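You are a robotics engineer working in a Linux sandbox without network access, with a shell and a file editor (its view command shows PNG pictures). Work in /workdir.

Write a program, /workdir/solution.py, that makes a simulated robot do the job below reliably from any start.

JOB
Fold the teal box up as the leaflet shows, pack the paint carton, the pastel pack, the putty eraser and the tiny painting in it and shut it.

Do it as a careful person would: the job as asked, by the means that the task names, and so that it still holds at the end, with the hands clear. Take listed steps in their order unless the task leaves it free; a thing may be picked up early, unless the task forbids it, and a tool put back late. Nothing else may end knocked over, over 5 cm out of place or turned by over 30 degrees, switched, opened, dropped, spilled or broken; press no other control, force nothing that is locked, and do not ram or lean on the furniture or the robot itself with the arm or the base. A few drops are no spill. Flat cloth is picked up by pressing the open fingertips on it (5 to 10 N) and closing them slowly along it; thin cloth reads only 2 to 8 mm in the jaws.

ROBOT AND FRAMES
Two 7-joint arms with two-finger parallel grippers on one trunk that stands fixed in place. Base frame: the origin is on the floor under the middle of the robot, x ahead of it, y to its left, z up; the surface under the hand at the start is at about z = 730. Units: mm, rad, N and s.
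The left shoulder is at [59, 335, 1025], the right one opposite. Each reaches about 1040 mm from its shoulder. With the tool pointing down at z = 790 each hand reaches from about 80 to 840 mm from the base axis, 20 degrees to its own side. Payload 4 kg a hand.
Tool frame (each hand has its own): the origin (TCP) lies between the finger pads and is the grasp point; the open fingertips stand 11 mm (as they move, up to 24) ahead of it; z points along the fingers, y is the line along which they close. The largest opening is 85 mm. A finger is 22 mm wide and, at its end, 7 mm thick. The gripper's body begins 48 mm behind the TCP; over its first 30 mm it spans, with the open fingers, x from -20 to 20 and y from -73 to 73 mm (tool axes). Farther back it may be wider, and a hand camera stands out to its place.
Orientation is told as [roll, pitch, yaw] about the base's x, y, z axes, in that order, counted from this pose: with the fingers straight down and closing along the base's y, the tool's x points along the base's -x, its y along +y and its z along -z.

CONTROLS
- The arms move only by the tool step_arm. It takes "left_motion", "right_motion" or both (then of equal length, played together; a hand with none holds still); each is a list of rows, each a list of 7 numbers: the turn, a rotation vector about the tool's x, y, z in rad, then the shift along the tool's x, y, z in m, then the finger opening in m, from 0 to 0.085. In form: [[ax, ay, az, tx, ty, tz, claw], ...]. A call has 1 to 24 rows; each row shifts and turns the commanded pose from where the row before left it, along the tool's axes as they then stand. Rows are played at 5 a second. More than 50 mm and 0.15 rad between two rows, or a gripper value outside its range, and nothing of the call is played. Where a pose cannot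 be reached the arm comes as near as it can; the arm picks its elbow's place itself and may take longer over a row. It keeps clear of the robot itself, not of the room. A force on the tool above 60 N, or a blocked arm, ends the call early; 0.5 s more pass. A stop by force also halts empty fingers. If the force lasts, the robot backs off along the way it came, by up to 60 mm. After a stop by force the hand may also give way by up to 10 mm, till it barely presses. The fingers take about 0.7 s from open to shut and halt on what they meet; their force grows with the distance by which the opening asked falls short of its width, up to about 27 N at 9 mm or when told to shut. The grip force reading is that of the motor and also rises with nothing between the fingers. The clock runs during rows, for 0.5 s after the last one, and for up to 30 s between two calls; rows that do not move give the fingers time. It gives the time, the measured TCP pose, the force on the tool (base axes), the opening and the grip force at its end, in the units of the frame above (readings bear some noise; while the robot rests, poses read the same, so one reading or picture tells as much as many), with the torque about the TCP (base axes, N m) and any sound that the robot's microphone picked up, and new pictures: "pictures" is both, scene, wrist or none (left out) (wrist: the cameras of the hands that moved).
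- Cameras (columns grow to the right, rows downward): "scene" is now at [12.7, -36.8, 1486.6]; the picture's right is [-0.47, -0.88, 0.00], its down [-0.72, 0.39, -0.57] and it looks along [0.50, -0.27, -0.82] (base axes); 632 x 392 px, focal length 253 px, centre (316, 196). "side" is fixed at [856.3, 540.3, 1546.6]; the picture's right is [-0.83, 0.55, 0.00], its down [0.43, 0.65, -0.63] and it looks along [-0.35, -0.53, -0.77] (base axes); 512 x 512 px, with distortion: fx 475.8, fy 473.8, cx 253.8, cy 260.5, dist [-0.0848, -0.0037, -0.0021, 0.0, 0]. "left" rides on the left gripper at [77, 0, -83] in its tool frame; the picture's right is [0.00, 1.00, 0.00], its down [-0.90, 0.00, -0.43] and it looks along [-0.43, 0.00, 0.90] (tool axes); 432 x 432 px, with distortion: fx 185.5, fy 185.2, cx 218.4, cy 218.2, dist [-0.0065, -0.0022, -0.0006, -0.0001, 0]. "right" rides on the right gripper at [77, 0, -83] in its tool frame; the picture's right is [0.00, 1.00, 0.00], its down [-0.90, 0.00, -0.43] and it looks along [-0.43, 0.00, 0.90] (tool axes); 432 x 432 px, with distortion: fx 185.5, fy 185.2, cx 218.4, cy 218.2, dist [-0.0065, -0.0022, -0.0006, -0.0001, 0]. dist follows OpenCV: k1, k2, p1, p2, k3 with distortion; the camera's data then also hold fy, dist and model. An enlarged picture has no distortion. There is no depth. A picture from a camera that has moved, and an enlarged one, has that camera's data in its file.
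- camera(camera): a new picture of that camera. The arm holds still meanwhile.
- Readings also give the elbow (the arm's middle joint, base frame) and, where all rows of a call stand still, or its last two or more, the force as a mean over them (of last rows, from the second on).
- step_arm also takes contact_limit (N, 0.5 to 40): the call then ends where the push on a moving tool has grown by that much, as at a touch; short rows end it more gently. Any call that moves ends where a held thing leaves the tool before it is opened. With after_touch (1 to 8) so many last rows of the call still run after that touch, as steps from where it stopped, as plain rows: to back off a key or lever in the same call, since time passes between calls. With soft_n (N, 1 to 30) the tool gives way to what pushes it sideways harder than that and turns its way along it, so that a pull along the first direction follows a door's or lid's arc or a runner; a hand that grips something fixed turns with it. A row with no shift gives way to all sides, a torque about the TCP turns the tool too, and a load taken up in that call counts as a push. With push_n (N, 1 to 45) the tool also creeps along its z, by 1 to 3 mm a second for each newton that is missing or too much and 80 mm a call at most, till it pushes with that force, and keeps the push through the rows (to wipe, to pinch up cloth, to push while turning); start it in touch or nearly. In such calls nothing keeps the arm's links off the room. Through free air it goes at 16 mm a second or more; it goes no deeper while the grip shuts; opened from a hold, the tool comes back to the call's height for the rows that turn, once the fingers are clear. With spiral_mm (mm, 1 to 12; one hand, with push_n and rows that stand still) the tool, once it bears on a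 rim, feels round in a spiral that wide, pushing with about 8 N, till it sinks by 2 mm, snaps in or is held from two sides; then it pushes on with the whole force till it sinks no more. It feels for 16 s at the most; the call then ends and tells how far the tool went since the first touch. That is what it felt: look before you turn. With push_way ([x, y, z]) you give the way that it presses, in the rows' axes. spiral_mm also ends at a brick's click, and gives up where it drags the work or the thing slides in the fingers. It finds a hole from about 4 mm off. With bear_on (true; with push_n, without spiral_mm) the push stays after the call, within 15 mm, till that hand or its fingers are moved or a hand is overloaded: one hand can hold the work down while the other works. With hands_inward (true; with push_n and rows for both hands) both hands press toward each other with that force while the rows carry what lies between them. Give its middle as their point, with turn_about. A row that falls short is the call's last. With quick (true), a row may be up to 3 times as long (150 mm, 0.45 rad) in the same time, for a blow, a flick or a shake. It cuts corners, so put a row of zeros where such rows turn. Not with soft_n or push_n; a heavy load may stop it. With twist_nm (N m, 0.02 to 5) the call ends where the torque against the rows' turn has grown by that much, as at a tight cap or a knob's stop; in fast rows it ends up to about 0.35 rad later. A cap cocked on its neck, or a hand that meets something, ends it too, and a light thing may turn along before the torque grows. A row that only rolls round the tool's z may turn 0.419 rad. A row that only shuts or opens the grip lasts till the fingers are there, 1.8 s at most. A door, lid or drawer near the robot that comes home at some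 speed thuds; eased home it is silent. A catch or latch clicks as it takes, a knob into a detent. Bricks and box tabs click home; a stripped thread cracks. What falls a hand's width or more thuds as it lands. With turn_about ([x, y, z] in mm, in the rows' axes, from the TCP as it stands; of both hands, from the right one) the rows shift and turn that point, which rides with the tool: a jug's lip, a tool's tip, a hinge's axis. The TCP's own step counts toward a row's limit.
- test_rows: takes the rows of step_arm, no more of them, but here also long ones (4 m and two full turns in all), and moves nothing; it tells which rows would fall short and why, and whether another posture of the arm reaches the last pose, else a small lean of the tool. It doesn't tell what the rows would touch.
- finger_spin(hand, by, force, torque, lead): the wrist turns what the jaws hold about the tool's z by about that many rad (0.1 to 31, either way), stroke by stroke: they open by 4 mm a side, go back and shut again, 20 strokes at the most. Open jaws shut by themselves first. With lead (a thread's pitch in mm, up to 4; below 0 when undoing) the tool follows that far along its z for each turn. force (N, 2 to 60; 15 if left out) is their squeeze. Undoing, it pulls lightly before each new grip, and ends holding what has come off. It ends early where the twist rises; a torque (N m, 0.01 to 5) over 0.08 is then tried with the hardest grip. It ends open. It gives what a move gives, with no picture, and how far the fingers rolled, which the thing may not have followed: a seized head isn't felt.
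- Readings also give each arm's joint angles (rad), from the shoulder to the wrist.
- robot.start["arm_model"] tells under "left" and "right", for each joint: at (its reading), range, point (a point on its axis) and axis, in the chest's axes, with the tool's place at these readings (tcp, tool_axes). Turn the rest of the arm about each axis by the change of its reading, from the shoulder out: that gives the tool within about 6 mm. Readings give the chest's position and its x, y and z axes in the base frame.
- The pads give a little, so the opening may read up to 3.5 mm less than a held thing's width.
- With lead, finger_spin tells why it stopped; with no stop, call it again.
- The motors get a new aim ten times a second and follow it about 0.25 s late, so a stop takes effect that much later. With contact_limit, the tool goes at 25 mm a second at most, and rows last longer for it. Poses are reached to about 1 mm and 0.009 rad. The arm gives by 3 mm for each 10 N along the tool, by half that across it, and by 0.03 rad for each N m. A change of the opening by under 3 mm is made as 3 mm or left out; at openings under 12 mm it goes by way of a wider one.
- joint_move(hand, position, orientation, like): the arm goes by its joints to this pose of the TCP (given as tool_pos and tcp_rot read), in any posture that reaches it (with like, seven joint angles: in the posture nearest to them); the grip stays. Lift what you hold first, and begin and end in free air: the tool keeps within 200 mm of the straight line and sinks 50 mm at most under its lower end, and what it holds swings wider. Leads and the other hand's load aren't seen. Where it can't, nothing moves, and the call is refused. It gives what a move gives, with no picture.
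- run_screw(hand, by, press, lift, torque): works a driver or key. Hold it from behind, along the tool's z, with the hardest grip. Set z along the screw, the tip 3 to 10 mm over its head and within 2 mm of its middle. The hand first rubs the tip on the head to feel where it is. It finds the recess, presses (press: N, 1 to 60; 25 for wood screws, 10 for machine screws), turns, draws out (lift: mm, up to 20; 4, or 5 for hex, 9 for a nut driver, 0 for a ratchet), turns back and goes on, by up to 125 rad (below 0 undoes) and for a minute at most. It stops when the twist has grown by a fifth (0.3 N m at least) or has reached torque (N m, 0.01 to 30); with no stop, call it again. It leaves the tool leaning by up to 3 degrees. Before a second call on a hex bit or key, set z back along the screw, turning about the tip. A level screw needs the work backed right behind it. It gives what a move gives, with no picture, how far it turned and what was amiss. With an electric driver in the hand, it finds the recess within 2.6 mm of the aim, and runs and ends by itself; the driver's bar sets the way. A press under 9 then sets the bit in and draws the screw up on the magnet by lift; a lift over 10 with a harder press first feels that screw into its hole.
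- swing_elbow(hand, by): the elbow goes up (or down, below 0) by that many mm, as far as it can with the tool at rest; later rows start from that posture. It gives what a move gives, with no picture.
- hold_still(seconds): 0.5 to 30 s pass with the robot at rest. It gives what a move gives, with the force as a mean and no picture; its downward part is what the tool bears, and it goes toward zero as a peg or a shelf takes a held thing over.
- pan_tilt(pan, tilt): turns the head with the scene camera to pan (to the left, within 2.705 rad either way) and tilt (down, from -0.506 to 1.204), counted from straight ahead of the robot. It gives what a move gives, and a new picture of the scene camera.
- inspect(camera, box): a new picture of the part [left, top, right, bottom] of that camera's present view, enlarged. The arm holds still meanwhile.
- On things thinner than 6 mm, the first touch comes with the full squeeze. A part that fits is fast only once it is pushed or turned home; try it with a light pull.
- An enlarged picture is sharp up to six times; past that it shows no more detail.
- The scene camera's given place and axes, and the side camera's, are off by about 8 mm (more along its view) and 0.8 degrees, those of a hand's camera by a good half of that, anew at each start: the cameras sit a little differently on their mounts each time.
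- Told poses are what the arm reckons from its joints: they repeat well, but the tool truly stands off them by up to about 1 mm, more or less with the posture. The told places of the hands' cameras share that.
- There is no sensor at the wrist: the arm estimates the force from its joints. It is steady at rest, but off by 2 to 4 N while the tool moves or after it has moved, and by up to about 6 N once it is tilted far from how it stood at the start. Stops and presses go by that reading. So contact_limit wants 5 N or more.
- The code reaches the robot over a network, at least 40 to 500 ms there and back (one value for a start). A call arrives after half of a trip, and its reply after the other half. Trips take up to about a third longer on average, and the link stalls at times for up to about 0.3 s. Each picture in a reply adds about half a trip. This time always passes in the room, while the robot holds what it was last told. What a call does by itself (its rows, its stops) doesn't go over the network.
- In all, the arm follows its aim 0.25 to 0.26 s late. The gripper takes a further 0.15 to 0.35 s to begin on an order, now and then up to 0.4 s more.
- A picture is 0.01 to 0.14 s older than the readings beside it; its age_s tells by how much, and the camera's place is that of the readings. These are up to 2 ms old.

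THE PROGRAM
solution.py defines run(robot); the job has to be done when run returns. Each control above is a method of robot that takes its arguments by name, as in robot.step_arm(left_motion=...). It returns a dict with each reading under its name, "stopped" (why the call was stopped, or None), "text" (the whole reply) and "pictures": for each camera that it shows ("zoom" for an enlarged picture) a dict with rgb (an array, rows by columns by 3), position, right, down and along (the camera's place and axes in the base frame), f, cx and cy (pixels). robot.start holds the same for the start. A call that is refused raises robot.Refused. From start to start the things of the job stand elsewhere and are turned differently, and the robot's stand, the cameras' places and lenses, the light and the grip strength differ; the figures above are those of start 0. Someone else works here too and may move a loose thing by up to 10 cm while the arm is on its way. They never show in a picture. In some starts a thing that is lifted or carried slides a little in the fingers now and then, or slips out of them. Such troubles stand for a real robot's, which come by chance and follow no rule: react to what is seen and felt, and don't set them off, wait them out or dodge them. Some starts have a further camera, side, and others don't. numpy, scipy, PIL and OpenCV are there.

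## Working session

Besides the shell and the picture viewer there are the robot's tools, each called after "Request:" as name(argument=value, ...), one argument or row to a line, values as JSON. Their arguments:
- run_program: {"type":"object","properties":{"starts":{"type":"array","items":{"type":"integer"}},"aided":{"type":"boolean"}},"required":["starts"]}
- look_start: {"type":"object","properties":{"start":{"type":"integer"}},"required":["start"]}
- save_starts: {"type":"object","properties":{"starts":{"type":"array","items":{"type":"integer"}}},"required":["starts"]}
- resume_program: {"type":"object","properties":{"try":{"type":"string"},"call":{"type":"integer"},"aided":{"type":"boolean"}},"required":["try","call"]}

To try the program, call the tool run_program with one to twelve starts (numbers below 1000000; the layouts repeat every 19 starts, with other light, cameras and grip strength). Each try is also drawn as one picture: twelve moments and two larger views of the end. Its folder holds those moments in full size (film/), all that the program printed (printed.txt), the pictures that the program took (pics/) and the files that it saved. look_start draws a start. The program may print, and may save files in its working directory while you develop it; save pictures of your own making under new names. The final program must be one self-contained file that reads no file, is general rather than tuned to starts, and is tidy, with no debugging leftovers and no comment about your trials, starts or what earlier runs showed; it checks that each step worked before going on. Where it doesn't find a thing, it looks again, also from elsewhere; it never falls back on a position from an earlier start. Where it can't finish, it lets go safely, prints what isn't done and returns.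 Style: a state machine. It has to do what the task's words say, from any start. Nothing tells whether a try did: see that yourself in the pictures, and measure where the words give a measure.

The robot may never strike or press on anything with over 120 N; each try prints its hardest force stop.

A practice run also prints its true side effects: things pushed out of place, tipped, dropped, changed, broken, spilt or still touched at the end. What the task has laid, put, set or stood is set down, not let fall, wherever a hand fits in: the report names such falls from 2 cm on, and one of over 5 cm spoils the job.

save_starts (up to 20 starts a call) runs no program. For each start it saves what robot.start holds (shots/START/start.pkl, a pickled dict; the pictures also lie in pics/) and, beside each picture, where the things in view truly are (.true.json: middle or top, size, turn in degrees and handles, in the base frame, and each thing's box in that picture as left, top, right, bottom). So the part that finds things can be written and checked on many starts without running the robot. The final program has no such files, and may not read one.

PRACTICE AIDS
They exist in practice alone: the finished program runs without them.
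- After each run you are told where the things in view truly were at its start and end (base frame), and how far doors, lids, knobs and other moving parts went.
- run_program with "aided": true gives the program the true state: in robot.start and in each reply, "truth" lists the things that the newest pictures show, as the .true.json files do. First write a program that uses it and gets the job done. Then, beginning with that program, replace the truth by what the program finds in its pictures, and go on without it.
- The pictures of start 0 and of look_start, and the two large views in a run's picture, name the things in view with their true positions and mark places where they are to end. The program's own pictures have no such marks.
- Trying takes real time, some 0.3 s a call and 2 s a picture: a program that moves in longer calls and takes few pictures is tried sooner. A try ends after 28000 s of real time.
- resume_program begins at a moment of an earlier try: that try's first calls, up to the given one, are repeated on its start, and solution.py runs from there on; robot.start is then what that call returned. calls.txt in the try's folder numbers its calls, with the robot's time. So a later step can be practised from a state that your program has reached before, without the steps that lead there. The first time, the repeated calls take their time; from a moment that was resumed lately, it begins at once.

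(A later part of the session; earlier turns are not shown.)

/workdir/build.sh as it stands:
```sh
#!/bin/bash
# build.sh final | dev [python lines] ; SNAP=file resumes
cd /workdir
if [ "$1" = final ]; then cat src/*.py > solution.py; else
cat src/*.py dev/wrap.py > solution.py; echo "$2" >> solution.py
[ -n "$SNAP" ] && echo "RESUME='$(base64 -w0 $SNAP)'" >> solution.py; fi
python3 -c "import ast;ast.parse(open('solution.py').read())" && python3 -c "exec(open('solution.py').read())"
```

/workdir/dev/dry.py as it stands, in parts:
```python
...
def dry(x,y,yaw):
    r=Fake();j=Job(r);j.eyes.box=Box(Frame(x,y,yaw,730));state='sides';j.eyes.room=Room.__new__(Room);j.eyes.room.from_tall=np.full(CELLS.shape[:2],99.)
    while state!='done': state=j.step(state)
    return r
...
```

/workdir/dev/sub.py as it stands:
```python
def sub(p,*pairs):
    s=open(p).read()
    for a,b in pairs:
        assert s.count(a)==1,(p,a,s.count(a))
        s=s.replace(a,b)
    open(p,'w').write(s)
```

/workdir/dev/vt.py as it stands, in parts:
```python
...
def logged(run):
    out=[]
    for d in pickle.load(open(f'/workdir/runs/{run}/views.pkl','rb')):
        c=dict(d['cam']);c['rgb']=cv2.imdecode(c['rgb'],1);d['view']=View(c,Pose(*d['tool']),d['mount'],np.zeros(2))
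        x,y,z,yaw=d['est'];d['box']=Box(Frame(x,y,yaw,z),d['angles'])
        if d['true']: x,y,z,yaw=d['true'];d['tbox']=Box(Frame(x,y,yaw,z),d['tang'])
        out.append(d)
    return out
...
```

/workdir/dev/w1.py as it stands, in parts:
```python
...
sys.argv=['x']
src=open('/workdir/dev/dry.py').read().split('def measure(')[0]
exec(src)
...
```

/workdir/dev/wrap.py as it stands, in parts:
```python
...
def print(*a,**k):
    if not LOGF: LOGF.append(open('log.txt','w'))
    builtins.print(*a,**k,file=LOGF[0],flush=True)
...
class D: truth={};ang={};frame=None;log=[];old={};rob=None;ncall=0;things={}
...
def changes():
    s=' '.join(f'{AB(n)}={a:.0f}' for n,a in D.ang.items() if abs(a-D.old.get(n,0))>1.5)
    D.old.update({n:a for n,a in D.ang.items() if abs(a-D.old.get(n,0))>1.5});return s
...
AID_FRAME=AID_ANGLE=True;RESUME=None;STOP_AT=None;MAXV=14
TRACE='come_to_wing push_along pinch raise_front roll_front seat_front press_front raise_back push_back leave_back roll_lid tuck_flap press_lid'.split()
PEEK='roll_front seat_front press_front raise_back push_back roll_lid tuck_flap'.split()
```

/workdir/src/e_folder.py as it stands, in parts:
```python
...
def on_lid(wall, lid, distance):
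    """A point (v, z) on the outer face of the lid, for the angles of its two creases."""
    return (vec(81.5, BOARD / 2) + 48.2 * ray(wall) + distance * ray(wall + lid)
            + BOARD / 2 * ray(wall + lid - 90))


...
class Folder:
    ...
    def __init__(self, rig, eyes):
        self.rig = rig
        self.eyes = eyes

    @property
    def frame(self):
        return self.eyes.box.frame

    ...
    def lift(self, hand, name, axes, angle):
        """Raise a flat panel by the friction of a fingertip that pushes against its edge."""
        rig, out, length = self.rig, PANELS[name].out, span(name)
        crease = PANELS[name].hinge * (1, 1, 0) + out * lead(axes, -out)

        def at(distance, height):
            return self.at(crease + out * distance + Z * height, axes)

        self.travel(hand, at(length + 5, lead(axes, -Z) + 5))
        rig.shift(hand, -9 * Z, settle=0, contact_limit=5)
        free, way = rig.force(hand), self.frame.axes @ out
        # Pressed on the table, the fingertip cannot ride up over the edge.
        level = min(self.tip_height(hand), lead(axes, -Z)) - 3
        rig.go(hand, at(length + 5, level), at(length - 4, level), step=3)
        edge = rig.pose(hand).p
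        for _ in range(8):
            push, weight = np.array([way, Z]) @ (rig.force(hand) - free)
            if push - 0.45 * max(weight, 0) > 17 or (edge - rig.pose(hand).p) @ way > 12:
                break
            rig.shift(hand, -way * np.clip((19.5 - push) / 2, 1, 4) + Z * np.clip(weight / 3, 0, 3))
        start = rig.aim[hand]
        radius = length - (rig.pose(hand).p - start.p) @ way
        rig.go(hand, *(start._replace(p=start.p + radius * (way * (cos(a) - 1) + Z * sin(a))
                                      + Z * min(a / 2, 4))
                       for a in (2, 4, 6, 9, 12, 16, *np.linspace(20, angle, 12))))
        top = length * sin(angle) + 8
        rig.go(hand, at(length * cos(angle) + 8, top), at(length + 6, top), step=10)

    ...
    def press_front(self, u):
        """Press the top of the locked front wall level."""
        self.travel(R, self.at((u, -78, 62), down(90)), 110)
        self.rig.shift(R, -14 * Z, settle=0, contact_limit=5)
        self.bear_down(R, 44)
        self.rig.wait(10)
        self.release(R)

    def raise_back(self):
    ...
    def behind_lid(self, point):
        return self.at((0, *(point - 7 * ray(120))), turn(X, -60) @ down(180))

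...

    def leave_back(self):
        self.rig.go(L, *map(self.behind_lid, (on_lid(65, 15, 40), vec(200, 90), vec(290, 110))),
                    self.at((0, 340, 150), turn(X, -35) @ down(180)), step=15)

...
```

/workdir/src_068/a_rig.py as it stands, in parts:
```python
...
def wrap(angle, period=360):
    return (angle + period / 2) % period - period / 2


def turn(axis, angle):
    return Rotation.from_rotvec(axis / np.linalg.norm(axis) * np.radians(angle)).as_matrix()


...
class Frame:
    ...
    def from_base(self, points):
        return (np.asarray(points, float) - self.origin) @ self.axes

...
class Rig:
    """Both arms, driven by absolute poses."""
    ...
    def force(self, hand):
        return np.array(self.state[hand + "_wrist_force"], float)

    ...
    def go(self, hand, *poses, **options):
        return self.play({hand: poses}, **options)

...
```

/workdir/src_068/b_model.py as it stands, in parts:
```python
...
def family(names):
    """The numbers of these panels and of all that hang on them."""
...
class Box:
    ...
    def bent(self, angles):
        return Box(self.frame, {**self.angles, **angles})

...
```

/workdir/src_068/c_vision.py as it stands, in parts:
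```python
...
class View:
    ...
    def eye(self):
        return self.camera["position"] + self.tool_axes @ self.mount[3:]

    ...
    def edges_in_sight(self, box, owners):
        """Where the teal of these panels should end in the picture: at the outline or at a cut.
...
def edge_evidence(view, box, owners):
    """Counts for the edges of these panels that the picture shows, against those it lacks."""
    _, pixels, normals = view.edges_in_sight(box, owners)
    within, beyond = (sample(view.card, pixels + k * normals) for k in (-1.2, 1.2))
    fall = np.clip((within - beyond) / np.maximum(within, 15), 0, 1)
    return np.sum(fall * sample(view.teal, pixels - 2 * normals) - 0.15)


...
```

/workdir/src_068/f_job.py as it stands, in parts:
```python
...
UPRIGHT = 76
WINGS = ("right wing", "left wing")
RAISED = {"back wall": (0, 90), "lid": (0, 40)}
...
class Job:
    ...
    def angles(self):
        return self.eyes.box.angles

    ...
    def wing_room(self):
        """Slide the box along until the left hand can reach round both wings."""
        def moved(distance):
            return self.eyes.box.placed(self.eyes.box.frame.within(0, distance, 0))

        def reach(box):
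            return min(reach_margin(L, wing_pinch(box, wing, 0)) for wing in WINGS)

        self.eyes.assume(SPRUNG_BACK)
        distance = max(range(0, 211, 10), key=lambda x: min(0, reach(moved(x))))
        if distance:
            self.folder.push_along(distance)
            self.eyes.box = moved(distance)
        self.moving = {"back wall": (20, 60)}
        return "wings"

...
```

Request:
resume_program(
  try="069_start138",
  call=58,
  aided=true,
)

```text
start 138: the program ran to its end; ended at 329 s after 110 calls; force stops 0; side effects: set box is still touched; picture: runs/075_start138/film.png
truly, at the start (base frame, mm): teal box middle [590.0, -10.0, 731.0], turned -4.0 degrees; paint carton middle [646.0, -318.0, 740.0], turned 36.0 degrees; teal box inside top [590.0, -9.0, 733.0], turned -4.0 degrees; pastel pack middle [550.0, -450.0, 739.0], turned 19.0 degrees; putty eraser middle [789.0, -275.0, 738.0], turned 154.0 degrees; tiny painting middle [781.0, -464.0, 738.0], turned -92.0 degrees; teal box left side middle [465.0, -2.0, 731.0], turned to 0.0 degrees (shut 90.0, open 0.0); teal box left back ear middle [471.0, 103.0, 731.0], turned to 0.0 degrees (shut 90.0, open 0.0); teal box left front ear middle [458.0, -109.0, 731.0], turned to -0.0 degrees (shut 90.0, open 0.0); teal box back wall middle [597.0, 95.0, 731.0], turned to -0.0 degrees (shut 90.0, open 0.0); teal box front wall middle [583.0, -116.0, 731.0], turned to -0.0 degrees (shut 90.0, open 0.0); teal box wall top middle [581.0, -143.0, 731.0], turned to -0.0 degrees (shut 90.0, open 0.0); teal box left lid wing middle [488.0, 206.0, 731.0], turned to 0.0 degrees (shut 90.0, open 0.0); teal box inner wall middle [580.0, -170.0, 731.0], turned to 0.0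 degrees (shut 90.0, open 0.0); teal box lid middle [603.0, 196.0, 731.0], turned to 0.0 degrees (shut 90.0, open 0.0); teal box right side middle [715.0, -18.0, 731.0], turned to 0.0 degrees (shut 90.0, open 0.0)
truly, at the end (base frame, mm): teal box middle [569.0, 79.0, 731.0], turned 1.0 degrees; paint carton middle [646.0, -318.0, 740.0], turned 36.0 degrees; teal box inside top [569.0, 81.0, 733.0], turned 1.0 degrees; pastel pack middle [550.0, -450.0, 739.0], turned 19.0 degrees; putty eraser middle [789.0, -275.0, 738.0], turned 154.0 degrees; tiny painting middle [781.0, -464.0, 738.0], turned -92.0 degrees; teal box right side middle [694.0, 81.0, 732.0], turned to 1.3 degrees (shut 90.0, open 0.0); teal box left side middle [443.0, 78.0, 732.0], turned to 0.2 degrees (shut 90.0, open 0.0); teal box front wall middle [570.0, -26.0, 732.0], turned to 0.1 degrees (shut 90.0, open 0.0); teal box right back ear middle [693.0, 186.0, 732.0], turned to 0.1 degrees (shut 90.0, open 0.0); teal box right front ear middle [695.0, -27.0, 732.0], turned to -0.0 degrees (shut 90.0, open 0.0); teal box back wall middle [568.0, 185.0, 731.0], turned to 0.1 degrees (shut 90.0, open 0.0); teal box left front ear middle [444.0, -29.0, 732.0], turned to 0.0 degrees (shut 90.0, open 0.0); teal box left back ear middle [442.0, 183.0, 732.0], turned to 0.2 degrees (shut 90.0, open 0.0); teal box wall top middle [570.0, -54.0, 732.0], turned to -0.0 degrees (shut 90.0, open 0.0); teal box inner wall middle [570.0, -81.0, 732.0], turned to -0.0 degrees (shut 90.0, open 0.0)
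truly, parts that move: teal box left side turns from 90 (shut) to 0 (open) degrees: 0 at the start, 0 to 0.2 on the way, 0.2 at the end; teal box left back ear turns from 90 (shut) to 0 (open) degrees: 0 at the start, 0 to 0.2 on the way, 0.2 at the end; teal box left front ear turns from 90 (shut) to 0 (open) degrees: -0 at the start, -0 to -0 on the way, 0 at the end; teal box back wall turns from 90 (shut) to 0 (open) degrees: -0 at the start, -0 to 0.1 on the way, 0.1 at the end; teal box front wall turns from 90 (shut) to 0 (open) degrees: -0 at the start, -0 to 0.2 on the way, 0.1 at the end; teal box wall top turns from 90 (shut) to 0 (open) degrees: -0 at the start, -0 to -0 on the way, -0 at the end; teal box left lid wing turns from 90 (shut) to 0 (open) degrees: 0 at the start, 0 to 0 on the way, 0 at the end; teal box inner wall turns from 90 (shut) to 0 (open) degrees: 0 at the start, 0 to 0 on the way, -0 at the end
2 0 0 90 (-1.7,-0.1 F4,2)(-2.3,0.4 F9,0)
2 0 -2 90 (-1.7,-0.2 F5,3)(-2.8,0.2 F11,1)
2 0 2 90 (-2.3,0.1 F5,4)(-3.0,0.4 F11,1)
0 0 0 90 (-1.7,0.1 F4,1)(-2.7,0.4 F11,-1)
0 0 -2 90 (-2.1,0.0 F5,2)(-2.9,0.1 F11,1)
0 0 2 90 (-2.2,0.0 F4,5)(-3.1,-0.1 F11,2)
4 0 0 90 (-2.1,-0.0 F6,4)(-2.9,1.0 F11,1)
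4 0 -2 90 (-2.6,0.6 F2,4)(-5.9,2.3 F4,4) HOP
4 0 2 90 (-2.5,-0.0 F6,0)(-3.0,1.2 F10,0)
-2 0 0 90 (-2.4,0.0 F5,3)(-3.0,0.2 F11,0)
-2 0 -2 90 (-2.3,-0.1 F5,4)(-3.1,0.0 F10,2)
-2 0 2 90 (-2.4,-0.1 F3,3)(-3.3,0.7 F10,2)
8 0 0 90 (-2.1,0.1 F4,4)(-2.9,0.2 F10,2)
8 0 -2 90 (-2.6,-0.1 F4,3)(-3.6,-0.0 F11,1)
8 0 2 90 (-2.4,-0.0 F3,2)(-3.4,0.1 F11,-1)
2 -3 0 90 (-2.1,-0.3 F4,4)(-2.9,0.1 F10,1)
2 3 0 90 (-2.6,-0.3 F4,2)(-3.4,-0.3 F11,0)
2 0 0 0 (-1.6,0.1 F8,2)(-1.7,1.0 F15,-0)
4 0 0 0 (-1.6,-0.0 F5,1)(-1.7,0.4 F12,0)
8 0 0 0 (-1.7,-0.5 F5,3)(-1.5,0.6 F12,0)
0 0 0 0 (-1.6,0.2 F8,2)(-1.6,1.0 F16,1)
2 0 0 90 (-2.3,-0.1 F3,3)(-3.4,0.0 F9,1)
```

```bash
cd /workdir && cp src_068/e_folder.py src/e_folder.py && python3 - <<'EOF'
exec(open('dev/sub.py').read())
sub('src/e_folder.py',
("""        self.rig = rig
        self.eyes = eyes

    @property
    def frame(self):""","""        self.rig = rig
        self.eyes = eyes
        self.lifts = Counter()

    @property
    def frame(self):"""),
('''        """Raise a flat panel by the friction of a fingertip that pushes against its edge."""
''','''        """Raise a flat panel by the friction of a fingertip that pushes against its edge.

        Each further attempt meets the edge at another slant, in case the finger rode over it.
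        """
        axes = turn(Z, (0, 3, -3)[self.lifts[name] % 3]) @ axes
        self.lifts[name] += 1
'''))
EOF
SNAP=runs/069_start138/snap_0058_sides.bin ./build.sh dev ""
```

```text
(no output)
```

Request:
resume_program(
  try="069_start138",
  call=58,
  aided=true,
)

```text
start 138: the program ran to its end; ended at 1366 s after 439 calls; force stops 0; side effects: none; picture: runs/076_start138/film.png
truly, at the start (base frame, mm): teal box middle [590.0, -10.0, 731.0], turned -4.0 degrees; paint carton middle [646.0, -318.0, 740.0], turned 36.0 degrees; teal box inside top [590.0, -9.0, 733.0], turned -4.0 degrees; pastel pack middle [550.0, -450.0, 739.0], turned 19.0 degrees; putty eraser middle [789.0, -275.0, 738.0], turned 154.0 degrees; tiny painting middle [781.0, -464.0, 738.0], turned -92.0 degrees; teal box left side middle [465.0, -2.0, 731.0], turned to 0.0 degrees (shut 90.0, open 0.0); teal box left back ear middle [471.0, 103.0, 731.0], turned to 0.0 degrees (shut 90.0, open 0.0); teal box left front ear middle [458.0, -109.0, 731.0], turned to -0.0 degrees (shut 90.0, open 0.0); teal box back wall middle [597.0, 95.0, 731.0], turned to -0.0 degrees (shut 90.0, open 0.0); teal box front wall middle [583.0, -116.0, 731.0], turned to -0.0 degrees (shut 90.0, open 0.0); teal box wall top middle [581.0, -143.0, 731.0], turned to -0.0 degrees (shut 90.0, open 0.0); teal box left lid wing middle [488.0, 206.0, 731.0], turned to 0.0 degrees (shut 90.0, open 0.0); teal box inner wall middle [580.0, -170.0, 731.0], turned to 0.0 degrees (shut 90.0, open 0.0); teal box lid middle [603.0, 196.0, 731.0], turned to 0.0 degrees (shut 90.0, open 0.0); teal box right side middle [715.0, -18.0, 731.0], turned to 0.0 degrees (shut 90.0, open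 0.0)
truly, at the end (base frame, mm): teal box middle [550.0, 59.0, 731.0], turned -1.0 degrees; paint carton middle [493.0, 61.0, 743.0], turned -91.0 degrees; teal box inside top [550.0, 61.0, 733.0], turned -1.0 degrees; pastel pack middle [550.0, 42.0, 742.0], turned -91.0 degrees; putty eraser middle [554.0, 103.0, 741.0], turned 178.0 degrees; tiny painting middle [608.0, 59.0, 741.0], turned -92.0 degrees; teal box wall top middle [549.0, -19.0, 780.0], turned to 87.4 degrees (shut 90.0, open 0.0); teal box front wall middle [549.0, -22.0, 756.0], turned to 89.4 degrees (shut 90.0, open 0.0); teal box inner wall middle [549.0, -15.0, 756.0], turned to 91.8 degrees (shut 90.0, open 0.0); teal box lid flap middle [549.0, -11.0, 757.0], turned to 86.1 degrees (shut 90.0, open 0.0); teal box right front ear middle [621.0, -21.0, 756.0], turned to 89.6 degrees (shut 90.0, open 0.0); teal box left front ear middle [476.0, -17.0, 756.0], turned to 89.6 degrees (shut 90.0, open 0.0); teal box lid middle [551.0, 66.0, 778.0], turned to 93.5 degrees (shut 90.0, open 0.0); teal box right side middle [652.0, 57.0, 756.0], turned to 89.4 degrees (shut 90.0, open 0.0); teal box right lid wing middle [648.0, 62.0, 760.0], turned to 89.4 degrees (shut 90.0, open 0.0); teal box left side middle [449.0, 62.0, 756.0], turned to 89.4 degrees (shut 90.0, open 0.0)
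truly, parts that move: teal box left side turns from 90 (shut) to 0 (open) degrees: 0 at the start, 0 to 146.8 on the way, 89.4 at the end; teal box left back ear turns from 90 (shut) to 0 (open) degrees: 0 at the start, -28.2 to 145.5 on the way, 89.4 at the end; teal box left front ear turns from 90 (shut) to 0 (open) degrees: -0 at the start, -28.2 to 146.2 on the way, 89.6 at the end; teal box back wall turns from 90 (shut) to 0 (open) degrees: -0 at the start, -1 to 90.6 on the way, 87.4 at the end; teal box front wall turns from 90 (shut) to 0 (open) degrees: -0 at the start, -0.2 to 90.6 on the way, 89.4 at the end; teal box wall top turns from 90 (shut) to 0 (open) degrees: -0 at the start, -0 to 89.7 on the way, 87.4 at the end; teal box left lid wing turns from 90 (shut) to 0 (open) degrees: 0 at the start, -0.8 to 142.3 on the way, 87.7 at the end; teal box inner wall turns from 90 (shut) to 0 (open) degrees: 0 at the start, 0 to 124.9 on the way, 91.8 at the end
END done #497 t1366 LS=89 LBE=89 LFE=90 BW=87 FW=89 WT=87 LWg=87 IW=92 LID=94 RS=89 FL=86 RWg=89 RBE=89 RFE=90 | survey1 place2 sides7 front_ears3 front_wall3 roll1 tabs1 back_ears3 flap2 back_wall2 wing_room1 wings6 recover1 pack5 pick4 put4 shut1 | stops 0
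```

```bash
cd /workdir && grep -A1 " lift" runs/076_start138/log.txt | cut -c1-200 | head -12; sed -n '/== wing_room/,/== pack/p' runs/076_start138/log.txt | cut -c1-240
```

```text
   lift (4.8,0.2 F2,3) (-2.7,0.3 F4,3) (-5.6,3.0 F4,6) (-9.6,3.0 F3,6) (-14.5,3.1 F2,5) (-18.7,3.1 F2,4) (-52.8,50.8 F0,-0)
  #69 sh 0.96 mv [ 0.  -0.4] err [1.2 0.8] -0.2 |  | RS 2/0
--
   lift (4.9,0.6 F0,2) (-1.3,0.4 F4,3) (-2.4,1.1 F10,-0) (-3.3,2.5 F15,-0) (-4.0,3.6 F17,-0) (-4.3,3.9 F17,0) (-4.6,3.9 F19,0) (-36.8,45.5 F6,10)
  #81 sh 0.95 mv [-1.4  0.8] err [1.2 0.6] -0.2 | RS=34 | RS 30/34
--
   lift (4.9,-0.1 F1,1) (0.3,0.0 F7,5) (0.2,0.1 F14,4) (0.1,0.1 F17,2) (0.0,0.0 F18,3) (-0.5,0.0 F18,2) (-37.5,39.7 F5,2)
  #112 sh 0.96 mv [1.6 0. ] err [1.1 0.8] -0.1 | LS=38 | LS 36/38
--
   lift (5.4,-0.0 F-0,1) (-0.4,0.0 F5,3) (-1.0,0.3 F10,4) (-1.5,0.2 F13,4) (-2.0,0.4 F15,2) (-3.1,0.4 F16,3) (-3.7,0.6 F17,1) (-53.8,46.6 F4,15)
  #182 sh 0.89 mv [0.8 2.6] err [0.6 1.4] -0.0 | WT=2 | IW 42/-0?
--
== wing_room #307 t838
== wings #307 t838
  #310 sh 0.79 mv [-0.7 -1.5] err [-0.  -1.6] 0.3 | RBE=87 | BW 29/41?
  #314 sh 0.54 mv [1.  1.4] err [ 1.  -0.4] -0.0 |  |
   NOTE 317 left hand out of reach, approached as far as the arm can: row 5 (row 5: joint 4, 6 at its end (1 is at the shoulder); short by 13.0 mm and 0.052 rad)

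== recover #317 t870
   NOTE 319 left hand out of reach, approached as far as the arm can: row 3 (row 3: joint 4, 6 at its end (1 is at the shoulder); short by 5.0 mm and 0.0 rad)

   NOTE 320 left hand out of reach, approached as far as the arm can: row 2 (row 2: joint 4, 6 at its end (1 is at the shoulder); short by 4.0 mm and 0.0 rad)

   NOTE 321 left hand out of reach, approached as far as the arm can: row 2 (row 2: joint 4, 6 at its end (1 is at the shoulder); short by 5.0 mm and 0.017 rad)

   NOTE 322 left hand out of reach, approached as far as the arm can: row 2 (row 2: joint 4, 6 at its end (1 is at the shoulder); short by 5.0 mm and 0.017 rad)

   NOTE 323 left hand out of reach, approached as far as the arm can: row 2 (row 2: joint 4, 6 at its end (1 is at the shoulder); short by 5.0 mm and 0.0 rad)

   NOTE 324 left hand out of reach, approached as far as the arm can: row 3 (row 3: joint 4, 6 at its end (1 is at the shoulder); short by 4.0 mm and 0.0 rad)

   NOTE 325 left hand out of reach, approached as far as the arm can: row 1 (row 1: joint 4, 6 at its end (1 is at the shoulder); short by 31.0 mm and 0.0 rad)

   NOTE 329 left hand out of reach, approached as far as the arm can: row 1 (row 1: joint 4, 6 at its end (1 is at the shoulder); short by 35.0 mm and 0.0 rad)

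  #336 sh 0.78 mv [-4.2 -5.5] err [ 0.6 -1.2] 0.1 | BW=40 | BW 26/40 RWg 19/0
== wings #336 t908
  #339 sh 0.70 mv [-0. -0.] err [ 0.6 -1.2] -0.0 |  |
  #343 sh 0.57 mv [0.2 0.4] err [ 0.5 -1.1] 0.2 |  |
  come_to_wing #346 l [122.1 200.8 102. ] F[-0.7 -0.   3.7] w45 el438 | r [  4.2 -24.8   7.2] F[-1.4 -1.6 39.9] w86 el-118 | 
  #355 sh 0.61 mv [0.4 2.8] err [1.1 1. ] 0.3 | BW=37 | BW 24/37 RWg 43/0?
== wings #355 t965
   NOTE 356 left hand out of reach, approached as far as the arm can: row 20 (row 20: joint 6 at its end (1 is at the shoulder); short by 4.0 mm and 0.07 rad)

   NOTE 357 left hand out of reach, approached as far as the arm can: row 1 (row 1: joint 6 at its end (1 is at the shoulder); short by 3.0 mm and 0.035 rad)

  come_to_wing #359 l [142.2 205.   88.6] F[0.5 2.5 3. ] w40 el539 | r [  4.  -26.9   7.2] F[ 0.4 -0.1 39. ] w87 el-119 | 
   NOTE 367 left hand out of reach, approached as far as the arm can: row 4 (row 4: joint 6 at its end (1 is at the shoulder); short by 5.0 mm and 0.122 rad)

   NOTE 368 left hand out of reach, approached as far as the arm can: row 1 (row 1: joint 6 at its end (1 is at the shoulder); short by 3.0 mm and 0.07 rad)

   NOTE 369 left hand out of reach, approached as far as the arm can: row 2 (row 2: joint 6 at its end (1 is at the shoulder); short by 3.0 mm and 0.105 rad)

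   NOTE 370 left hand out of reach, approached as far as the arm can: row 2 (row 2: joint 6 at its end (1 is at the shoulder); short by 3.0 mm and 0.052 rad)

  #372 sh 0.59 mv [-2.5 -1.3] err [-0.3 -0.4] -0.1 |  | BW 24/38 RWg 82/0?
== wings #372 t1019
  come_to_wing #374 l [-124.2  211.2   91.3] F[0.5 3.8 1.7] w45 el742 | r [  5.6 -25.4   7. ] F[ 0.5  1.  38.9] w87 el-119 | 
  #383 sh 0.55 mv [0.6 1.4] err [0.4 1. ] 0.1 | BW=34 | BW 20/34 LWg 52/0?
== wings #383 t1056
  come_to_wing #385 l [-143.3  208.6   82.2] F[-0.1  1.9  4.3] w41 el742 | r [  4.8 -26.7   7. ] F[-0.6  1.1 38.8] w87 el-119 | 
  #394 sh 0.58 mv [ 1.9 -2. ] err [ 0.7 -1. ] -0.0 | BW=36 | BW 21/36 LWg 81/0?
== wings #394 t1095
== pack #399 t1108
```

```bash
cd /workdir && for s in 144 135 139 137 134; do echo "--- $s"; sed -n '/== wing_room/,/== pack/p' runs/069_start$s/log.txt | grep -v "^==" | cut -c1-170; done
```

```text
--- 144
   push_along #294 l [ -9.8 407.4 259.3] F[-0.6 -0.1 -0.1] w85 el398 | r [ 0.3 63.6 60.7] F[ 1.3  2.5 -0.3] w85 el-101 | 
  #297 sh 0.77 mv [-2.9  0.3] err [-0.6 -0.8] 0.3 | RBE=87 | BW 37/81?
  #301 sh 0.74 mv [0.6 0.9] err [0.3 0.1] 0.0 | BW=37 |
  come_to_wing #304 l [124.5 188.6 118.4] F[-3.4 -1.3  1.4] w45 el533 | r [ -1.5 -25.5   7.5] F[-1.5  1.2 39.3] w86 el-45 | 
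  #313 sh 0.58 mv [-0.6 -0.2] err [-0.4 -0.7] 0.1 |  | BW 36/38 RWg 52/0?
  come_to_wing #316 l [142.5 181.3 114.6] F[-1.2 -0.   0.2] w40 el550 | r [ -0.7 -25.1   7.4] F[-1.6  1.1 40.1] w86 el-45 | 
  #326 sh 0.61 mv [0.  0.4] err [-0.4 -0.1] 0.1 |  | BW 36/38 RWg 88/0?
  come_to_wing #328 l [-125.1  188.7  116.7] F[-1.6  0.5  1.9] w45 el699 | r [ -0.8 -25.4   7.4] F[-1.2  1.5 39.8] w86 el-45 | 
  #337 sh 0.53 mv [1.3 2.6] err [1.2 2.5] 0.2 |  | BW 36/38 LWg 56/0?
  come_to_wing #339 l [-143.2  182.6  114.9] F[-2.8  0.1  0.4] w40 el731 | r [ -2.5 -27.8   7. ] F[-1.8  2.5 39.9] w86 el-45 | 
  #349 sh 0.49 mv [ 1.1 -1. ] err [1.8 1.7] 0.6 |  | BW 36/37 LWg 88/0?
--- 135
   push_along #313 l [ -9.8 405.3 259.3] F[-0.2  1.1  0.3] w85 el362 | r [-0.4 83.9 59.2] F[3.1 1.6 0.8] w85 el-101 | 
  #316 sh 0.84 mv [-1.3 -0.7] err [-0.7  0.4] -0.4 | RBE=87 | BW 38/81?
  #320 sh 0.73 mv [1.1 1.2] err [0.3 1.6] -0.2 | BW=38 |
  come_to_wing #323 l [123.3 186.9 118.7] F[1.5 0.1 0.7] w45 el450 | r [  2.9 -25.5   7.3] F[ 1.1  0.4 39.3] w86 el-42 | 
  #332 sh 0.66 mv [-1.4  1.1] err [-0.8  1.9] 0.2 |  | BW 38/39 RWg 51/0?
  come_to_wing #335 l [143.  179.6 115.9] F[ 0.1 -0.5  0.2] w40 el462 | r [  4.  -25.8   7. ] F[ 1.6  1.6 38.8] w86 el-42 | 
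  #345 sh 0.68 mv [ 0.5 -0.1] err [0.  1.8] 0.3 |  | BW 38/39 RWg 84/0?
  come_to_wing #347 l [-124.   185.2  118.4] F[-1.1 -0.8 -0.5] w45 el716 | r [  3.4 -25.7   7. ] F[ 1.9  2.5 39.2] w87 el-42 | 
  #356 sh 0.55 mv [-0.2 -1. ] err [-0.2  0.6] -0.1 |  | BW 37/38 LWg 58/0?
  come_to_wing #358 l [-142.7  182.6  114.5] F[-0.4 -0.4  1.1] w40 el740 | r [  3.7 -24.6   6.9] F[ 2.1  2.6 39. ] w87 el-42 | 
  #367 sh 0.64 mv [ 0.6 -0.8] err [ 0.  -0.4] 0.1 |  | BW 37/39 LWg 94/0?
--- 139
  #282 sh 0.74 mv [-1.1 -0.8] err [-0.6 -2.2] 0.4 |  | BW 40/83?
  #286 sh 0.49 mv [ 0.4 -0.2] err [-0.4 -2.6] -0.2 | BW=40 |
  come_to_wing #289 l [123.5 182.1 120.3] F[ 0.  -2.1 -3.1] w45 el482 | r [  1.4 -23.6   7.4] F[ 0.  -2.3 39. ] w86 el-35 | 
  #298 FAIL sh 0.47 mv [0. 0.] err [-0.3 -3.4] -0.2 |  | BW 36/40 RWg 50/0?
  come_to_wing #301 l [144.  182.  114.7] F[-0.9 -0.9 -1.8] w40 el525 | r [  1.7 -23.1   7.6] F[ 0.1 -0.9 38.6] w86 el-36 | 
  #311 FAIL sh 0.50 mv [0. 0.] err [-0.3 -3.2] -0.3 | BW=37 | BW 36/37 RWg 90/0?
  come_to_wing #313 l [-123.9  188.9  115.8] F[-0.4 -1.9 -2.5] w45 el748 | r [  1.7 -23.1   7.6] F[ 0.1 -0.8 38.7] w86 el-36 | 
  #322 sh 0.59 mv [1.4 1.1] err [ 0.7 -2.1] -0.1 | BW=40 | BW 36/40 LWg 52/0?
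  come_to_wing #324 l [-143.   181.7  114. ] F[-0.9 -1.5 -1.7] w41 el749 | r [  1.2 -24.8   7.5] F[ 0.4 -0.1 38. ] w86 el-36 | 
  #334 FAIL sh 0.46 mv [0. 0.] err [-0.2 -1.7] 0.2 |  | BW 38/39 LWg 90/0?
--- 137
  #308 sh 0.76 mv [0.2 0.7] err [ 1.1 -0.2] -0.3 | RBE=88 | BW 30/90?
  #312 sh 0.58 mv [-0.1  0.9] err [0.9 0.5] -0.1 | BW=42 |
  come_to_wing #315 l [124.5 200.5 103.4] F[1.7 1.8 1.9] w45 el510 | r [  0.5 -24.8   6.7] F[-1.5 -0.6 38.4] w86 el-55 | 
  #324 sh 0.61 mv [-0.7 -0.1] err [-0.4 -0. ] 0.2 | BW=39 | BW 27/39 RWg 44/0?
  come_to_wing #327 l [143.5 200.   94.9] F[1.1 2.3 2.9] w40 el555 | r [  1.5 -24.6   6.5] F[-0.3 -0.8 38.5] w86 el-55 | 
   NOTE 335 left hand out of reach, approached as far as the arm can: row 3 (row 3: joint 6 at its end (1 is at the shoulder); short by 4.0 mm and 0.122 rad)

  #338 sh 0.56 mv [ 0.3 -2.6] err [ 0.9 -2.4] -0.0 |  | BW 26/39 RWg 92/0?
  come_to_wing #340 l [-124.7  207.7   94.7] F[1.8 2.5 1. ] w45 el748 | r [  0.8 -21.7   6.5] F[-0.4 -0.2 38.4] w87 el-55 | 
  #349 sh 0.60 mv [0.4 2.6] err [ 1.3 -0.2] 0.2 | BW=36 | BW 23/36 LWg 48/0?
  come_to_wing #351 l [-143.9  206.    88.2] F[1.5 1.1 1.9] w40 el749 | r [  0.1 -24.1   6.6] F[-0.4  1.2 38.3] w87 el-56 | 
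  #363 sh 0.55 mv [1.2 0.8] err [1.7 1.2] -0.1 |  | BW 23/36 LWg 89/0?
--- 134
   push_along #300 l [ -9.2 405.  259.9] F[ 0.4 -0.9 -1.3] w85 el526 | r [ -1.1 -84.4  59.9] F[-0.2 -0.9 -0.1] w85 el-103 | 
  #303 sh 0.76 mv [-0.7  0. ] err [ 2.5 -1.6] 0.2 |  | BW 40/83?
  #307 sh 0.66 mv [-0.5  1.7] err [ 1.2 -0.3] 0.1 | BW=40 |
  come_to_wing #310 l [122.3 183.4 120.7] F[ 0.7  2.9 -1.3] w45 el496 | r [  1.2 -25.7   7.2] F[-0.1 -2.6 38.1] w86 el-50 | 
  #319 FAIL sh 0.46 mv [0. 0.] err [ 1.8 -0.7] -0.2 |  | BW 38/40 RWg 58/0?
  come_to_wing #322 l [142.9 176.7 118.9] F[ 0.6  2.8 -1.2] w40 el520 | r [  0.9 -25.4   7. ] F[-0.1 -2.1 38.2] w86 el-51 | 
  #332 sh 0.57 mv [-3.4  0.4] err [ 1.4 -1.3] 0.2 |  | BW 39/40 RWg 84/0?
  come_to_wing #334 l [-124.5  184.2  121.8] F[-2.   1.2 -0.4] w45 el693 | r [  1.9 -24.6   7.2] F[-0.2 -0.1 39.6] w86 el-51 | 
  #343 FAIL sh 0.49 mv [0. 0.] err [ 1.  -0.9] 0.4 |  | BW 37/40 LWg 58/0?
  come_to_wing #345 l [-142.9  182.5  115.3] F[ 0.5  2.9 -0.9] w40 el721 | r [  2.6 -25.    6.8] F[ 0.2 -1.4 39.6] w86 el-51 | 
  #355 sh 0.56 mv [ 2.3 -5.3] err [ 2.4 -6.2] 0.3 |  | BW 37/40 LWg 84/0?
```

```bash
cd /workdir && cat dev/t15.py; echo ----; cat dev/t18.py
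```

```text
import sys
exec(open('dev/vt.py').read())
ims=[]
for a in sys.argv[1:]:
    run,c=a.split(':');d=[d for d in logged(run) if d['call']>=int(c)][0];v=d['view']
    im=cv2.resize(v.camera['rgb'][:,:,::-1],None,fx=2,fy=2,interpolation=cv2.INTER_CUBIC);im=np.clip(im*1.6,0,255).astype(np.uint8)
    tb=d['tbox'];_,px,_=v.edges_in_sight(tb,range(17))
    for p in px: cv2.circle(im,tuple(int(x) for x in ((p+.5)*2-.5)*16),14,(255,0,255),-1,cv2.LINE_AA,4)
    ims.append(im[0:700,130:760])
cv2.imwrite('pics/t15.png',np.hstack(ims))
----
import sys
exec(open('dev/vt.py').read())
ims=[]
for a in sys.argv[1:]:
    run,c=a.split(':');d=[d for d in logged(run) if d['call']>=int(c)][0];v=d['view'];unk=list(d.get('unknown') or [])
    im=cv2.resize(v.camera['rgb'][:,:,::-1],None,fx=2,fy=2,interpolation=cv2.INTER_CUBIC);im=np.clip(im*1.4,0,255).astype(np.uint8)
    for names in((),unk):
        box,sh=fit_frame([v],d['box'],unknown=names);print(a,len(names),round(sh,2),d['tbox'].frame.from_base(box.frame.origin)[:2],round(box.frame.yaw-d['tbox'].frame.yaw,2))
    own=np.setdiff1d(EDGES.owner,family(unk));m=match_edges(v,box,3,own);e=misfit(m,box.frame);print(len(e),m.expected)
    for p in v.edges_in_sight(box,own)[1]: cv2.circle(im,tuple(int(x) for x in ((p+.5)*2-.5)*16),12,(255,0,255),-1,cv2.LINE_AA,4)
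    for p,x in zip(m.found,e): cv2.circle(im,tuple(int(x) for x in ((p+.5)*2-.5)*16),20,(0,255,0) if abs(x)<1.2 else (0,0,255),-1,cv2.LINE_AA,4)
    ims.append(im[0:520,40:700])
cv2.imwrite('pics/t15.png',np.hstack(ims))
```

```bash
cd /workdir && cat dev/vt.py; cat > dev/t19.py <<'EOF'
import sys
exec(open('dev/vt.py').read())
ims=[]
for a in sys.argv[1:]:
    run,c=a.split(':');d=[d for d in logged(run) if d['call']>=int(c)][0];v=d['view']
    im=cv2.resize(v.camera['rgb'][:,:,::-1],None,fx=2,fy=2,interpolation=cv2.INTER_CUBIC);im=np.clip(im*1.5,0,255).astype(np.uint8)
    b=d['box'].bent({'back wall':40,'lid':14});print(a,{k:round(float(x)) for k,x in d['box'].angles.items() if k in('back wall','lid','flap','left wing','right wing')},b.frame.from_base(v.eye()))
    own=family(['back wall'])
    print('   ',[(x,round(edge_evidence(v,b.bent({'back wall':x}),own))) for x in range(20,52,2)])
    for bw,col in((40,(0,255,0)),(28,(255,0,255))):
        for p in v.edges_in_sight(b.bent({'back wall':bw}),own)[1]: cv2.circle(im,tuple(int(x) for x in ((p+.5)*2-.5)*16),16,col,-1,cv2.LINE_AA,4)
    ims.append(im[0:700,130:760])
cv2.imwrite('pics/t15.png',np.hstack(ims))
EOF
python3 dev/t19.py 069_start137:308 076_start138:310 069_start144:297
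```

```text
import json,glob,pickle,time,os
exec(''.join(open('/workdir/src/'+f).read() for f in sorted(os.listdir('/workdir/src')) if f[0] in 'abcdef'))
np.set_printoptions(precision=2,suppress=True,linewidth=200)
CT=np.array([[0,1,0],[-.9026,0,-.4305],[-.4305,0,.9026]]).T
def load(f,mounts):
    c=json.load(open(f[:-4]+'.json'));c={k:np.array(v) if isinstance(v,list) else v for k,v in c.items()};c['rgb']=cv2.imread(f)[:,:,::-1].copy()
    ax=np.array([c['right'],c['down'],c['along']]).T@CT.T
    return View(c,Pose(None,ax,85),mounts['left' if 'left' in f else 'right'],np.zeros(2))
def draw(v,box,S=2):
    im=cv2.resize(v.camera['rgb'][:,:,::-1],None,fx=S,fy=S,interpolation=cv2.INTER_CUBIC)
    for p in v.project(box.face_edges(v.eye()).points): cv2.circle(im,tuple(int(x) for x in ((p+.5)*S-.5)*16),12,(255,0,255),-1,cv2.LINE_AA,4)
    return im
def drawroom(room,box,things={}):
    im=np.zeros(room.from_any.shape+(3,),np.uint8);im[room.from_any>0]=(90,140,190);im[(room.from_any<=0)&(room.from_tall>0)]=(0,0,255)
    S=2;im=cv2.resize(im,None,fx=S,fy=S,interpolation=cv2.INTER_NEAREST)
    px=lambda p:tuple(int(v) for v in ((p-CELLS[0,0])[1::-1]/CELL*S+S/2))
    def outline(f,c):
        for p in f.to_base(EDGES.points[CUT]): cv2.circle(im,px(p),0,c,-1)
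    t=time.time();goal=room.work_place(730);t1=time.time()-t;f=box.frame;outline(f,(255,255,0));outline(goal,(0,255,0))
    for p in goal.to_base(HAND_ROOM): cv2.circle(im,px(p),1,(255,255,255),-1)
    cv2.line(im,px(vec(room.edge,-700,0)),px(vec(room.edge,700,0)),(0,0,0))
    msg=f'edge {room.edge} start {f.origin[:2].round()} {f.yaw:.0f} goal {goal.origin[:2]} {goal.yaw} crowd {room.crowding(room.from_any,goal.to_base(np.vstack([BLANK,FINGER_ROOM])),15):.0f} {room.crowding(room.from_tall,goal.to_base(HAND_ROOM),15):.0f} ({t1:.1f}s)'
    for i in range(3):
        t=time.time();w=room.way(f,goal);c,fr=room.best_hold(w)
        msg+=f'\n   hold {[(h[0],x.point[:2].round(),round(hand_yaw(h,f.axes@x.axes))) for h,x in c.items()]} n={len(fr)} crowd {max(room.crowding(room.from_any,x.to_base(BLANK),20) for x in fr[1:]):.0f} ({time.time()-t:.1f}s)'
        for x in fr:
            for h in c: cv2.circle(im,px(contact_pose(h,x,c[h],0,0).p),1,(255,0,0) if h==L else (255,0,255),-1)
        if len(fr)==17: break
        f=fr[-1];outline(f,(0,255,255))
    print(msg);return im[::-1,::-1]
def logged(run):
    out=[]
    for d in pickle.load(open(f'/workdir/runs/{run}/views.pkl','rb')):
        c=dict(d['cam']);c['rgb']=cv2.imdecode(c['rgb'],1);d['view']=View(c,Pose(*d['tool']),d['mount'],np.zeros(2))
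        x,y,z,yaw=d['est'];d['box']=Box(Frame(x,y,yaw,z),d['angles'])
        if d['true']: x,y,z,yaw=d['true'];d['tbox']=Box(Frame(x,y,yaw,z),d['tang'])
        out.append(d)
    return out
def drawm(v,box,S=2):
    im=cv2.resize(v.camera['rgb'][:,:,::-1],None,fx=S,fy=S,interpolation=cv2.INTER_CUBIC);m=match_edges(v,box,3,range(17))
    for p,e in zip(v.project(box.frame.to_base(m.points)),misfit(m,box.frame)): cv2.circle(im,tuple(int(x) for x in ((p+.5)*S-.5)*16),14,(255,0,255) if abs(e)<1.2 else (0,0,255),-1,cv2.LINE_AA,4)
    return im
069_start137:308 {'back wall': 40, 'lid': 15, 'flap': 42, 'left wing': 0, 'right wing': 0} [-19.66 150.89 403.38]
    [(20, -10), (22, -9), (24, -8), (26, -5), (28, 7), (30, 33), (32, 35), (34, 24), (36, 16), (38, 9), (40, 2), (42, -4), (44, -8), (46, -5), (48, -16), (50, -16)]
076_start138:310 {'back wall': 40, 'lid': 15, 'flap': 40, 'left wing': 0, 'right wing': 0} [-21.82 148.84 405.13]
    [(20, -11), (22, -10), (24, -8), (26, -3), (28, 9), (30, 33), (32, 25), (34, 14), (36, 10), (38, 6), (40, 0), (42, -4), (44, -10), (46, -13), (48, -15), (50, -20)]
069_start144:297 {'back wall': 40, 'lid': 15, 'flap': 45, 'left wing': 0, 'right wing': 0} [-23.55 151.63 402.28]
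    [(20, -16), (22, -16), (24, -16), (26, -15), (28, -14), (30, -11), (32, -5), (34, 2), (36, 13), (38, 14), (40, 2), (42, -8), (44, -9), (46, -19), (48, -20), (50, -19)]
```

View /workdir/pics/t15.png

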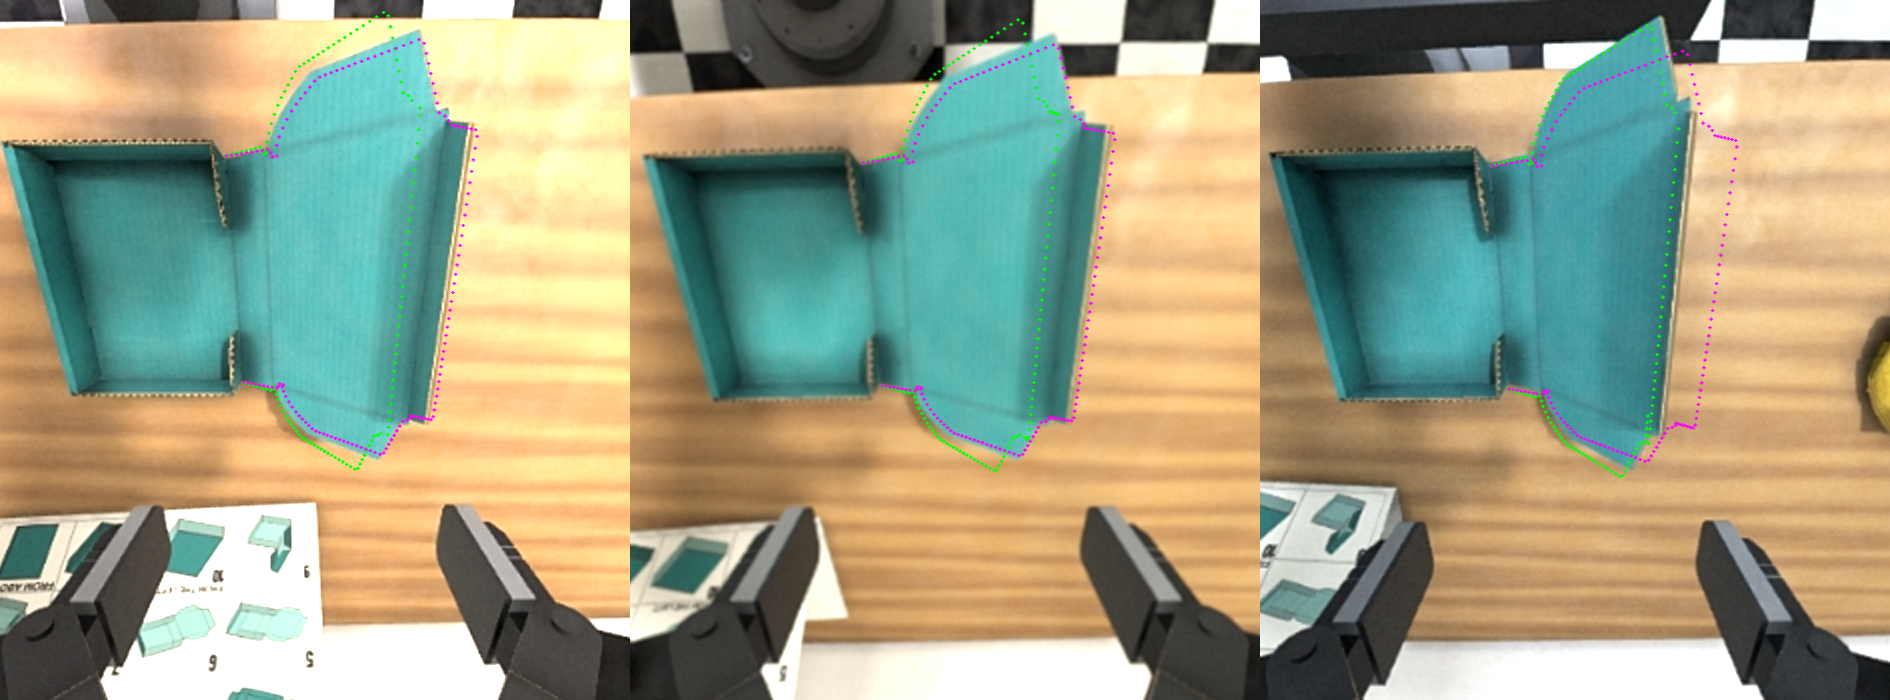

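```bash
cd /workdir && python3 - <<'EOF'
exec(open('dev/sub.py').read())
sub('src/e_folder.py',
("""    def leave_back(self):
""",'''    def set_back(self):
        """Keep the back wall up while its crease sets, and tip the lid so that it rests steeply."""
        self.rig.go(L, self.behind_lid(on_lid(90, 30, 35)), step=5)
        self.rig.wait(10)
'''))
sub('src/f_job.py',
("""        self.rig.wait(10)
        self.folder.leave_back()
""","""        self.folder.set_back()
"""))
s=open('src/f_job.py').read();print(s.count('"back wall": (20, 60)'))
sub('dev/wrap.py',("push_back leave_back roll_lid","push_back set_back roll_lid"),("raise_back push_back roll_lid tuck_flap'","raise_back push_back set_back roll_lid tuck_flap'"))
EOF
ls runs/076_start138 runs/069_start137 runs/069_start144 | grep back_wall; sed -n 70,120p dev/dry.py
cat > dev/x5.py <<'EOF'
_wait=Rig.wait
import sys
def wait(s,t):
    _wait(s,t)
    if sys._getframe(1).f_code.co_name=='set_back': D.rob.camera(camera='scene');print('\n    dwell',changes(),s.force(L),s.force(R),end='')
Rig.wait=wait
EOF
```

```text
3
snap_0271_back_wall.bin
snap_0305_back_wall.bin
snap_0255_back_wall.bin
snap_0290_back_wall.bin
snap_0273_back_wall.bin
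snap_0307_back_wall.bin
    a=s.box.angles;x=a[name]
    if 'ear' in name: x=-10 if hi<=0 else 86
    elif 'side' in name: x=(34 if x<20 else 86) if lo==0 else (84 if x<80 else 77)
    elif 'wing' in name: x=58 if x<20 else 93
    elif name=='front wall': x=40 if hi<70 else 89
    elif name=='inner wall': x=40
    elif name=='flap': x=45
    elif name=='back wall': x=42
    elif name=='lid': x=max(x,15)
    s.assume({name:x})
Eyes.view=lambda s,h:None;Eyes.track=lambda s,*a,**k:True;Eyes.measure=measure;Eyes.off_slot=lambda s,*a:0;Packer.check_grip=lambda s:None
if hasattr(Folder,'pinched'): Folder.pinched=lambda s:True
def pick(s):
    n=s.waiting()[0];s.eyes.things[n]=Frame(500,-300,20,730);t=THINGS[n];g=Grasp(t.grip_side,np.zeros(3),down(90-90*t.grip_side+180*t.grip_side))
    s.packer.take(n,g);return 'put'
Job.pick=pick
def dry(x,y,yaw):
    r=Fake();j=Job(r);j.eyes.box=Box(Frame(x,y,yaw,730));state='sides';j.eyes.room=Room.__new__(Room);j.eyes.room.from_tall=np.full(CELLS.shape[:2],99.)
    while state!='done': state=j.step(state)
    return r
def line(a):
    r=dry(*a);return f'{a} el{r.elbow:.0f} '+'; '.join(f'{k} {v:.0f}' for k,v in r.bad.items())
if __name__=='__main__':
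    from multiprocessing import Pool
    with Pool(2) as p:
        for l in p.imap(line,eval(sys.argv[1])): print(l[:int(sys.argv[2]) if len(sys.argv)>2 else 400],flush=True)
```

```bash
cd /workdir && SNAP=runs/069_start137/snap_0273_back_wall.bin ./build.sh dev "$(cat dev/x5.py)"; python3 - <<'EOF'
import re
s=open('/workdir/dev/dry.py').read()
s=s.replace("elif name=='back wall': x=42","elif name=='back wall': x=int(os.environ.get('BW',42))")
open('/workdir/dev/dry.py','w').write(s)
EOF
for b in 42 35 31; do echo BW=$b; BW=$b python3 dev/dry.py "[(450,60,0),(363,24,0),(406,-19,0),(413,138,-11),(496,131,0),(560,90,0)]" 330; done
```

```text
BW=42
(450, 60, 0) el-240 
(363, 24, 0) el-273 
(406, -19, 0) el-278 
(413, 138, -11) el-236 
(496, 131, 0) el-227 
(560, 90, 0) el-224 L leave_wing<clamp_wing<wings j6 4
BW=35
(450, 60, 0) el-240 
(363, 24, 0) el-273 
(406, -19, 0) el-278 
(413, 138, -11) el-236 L travel<come_to_wing<turn_wing<wings j6 7
(496, 131, 0) el-227 
(560, 90, 0) el-224 L come_to_wing<turn_wing<wings j46 4; L turn_wing<wings j46 5; L leave_wing<clamp_wing<wings j6 3
BW=31
(450, 60, 0) el-240 
(363, 24, 0) el-273 
(406, -19, 0) el-278 
(413, 138, -11) el-236 L travel<come_to_wing<turn_wing<wings j6 6
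(496, 131, 0) el-227 
(560, 90, 0) el-224 L come_to_wing<turn_wing<wings j46 7; L turn_wing<wings j46 8; L travel<come_to_wing<clamp_wing<wings j6 4; L leave_wing<clamp_wing<wings j46 22base64: runs/069_start137/snap_0273_back_wall.bin: No such file or directory
```

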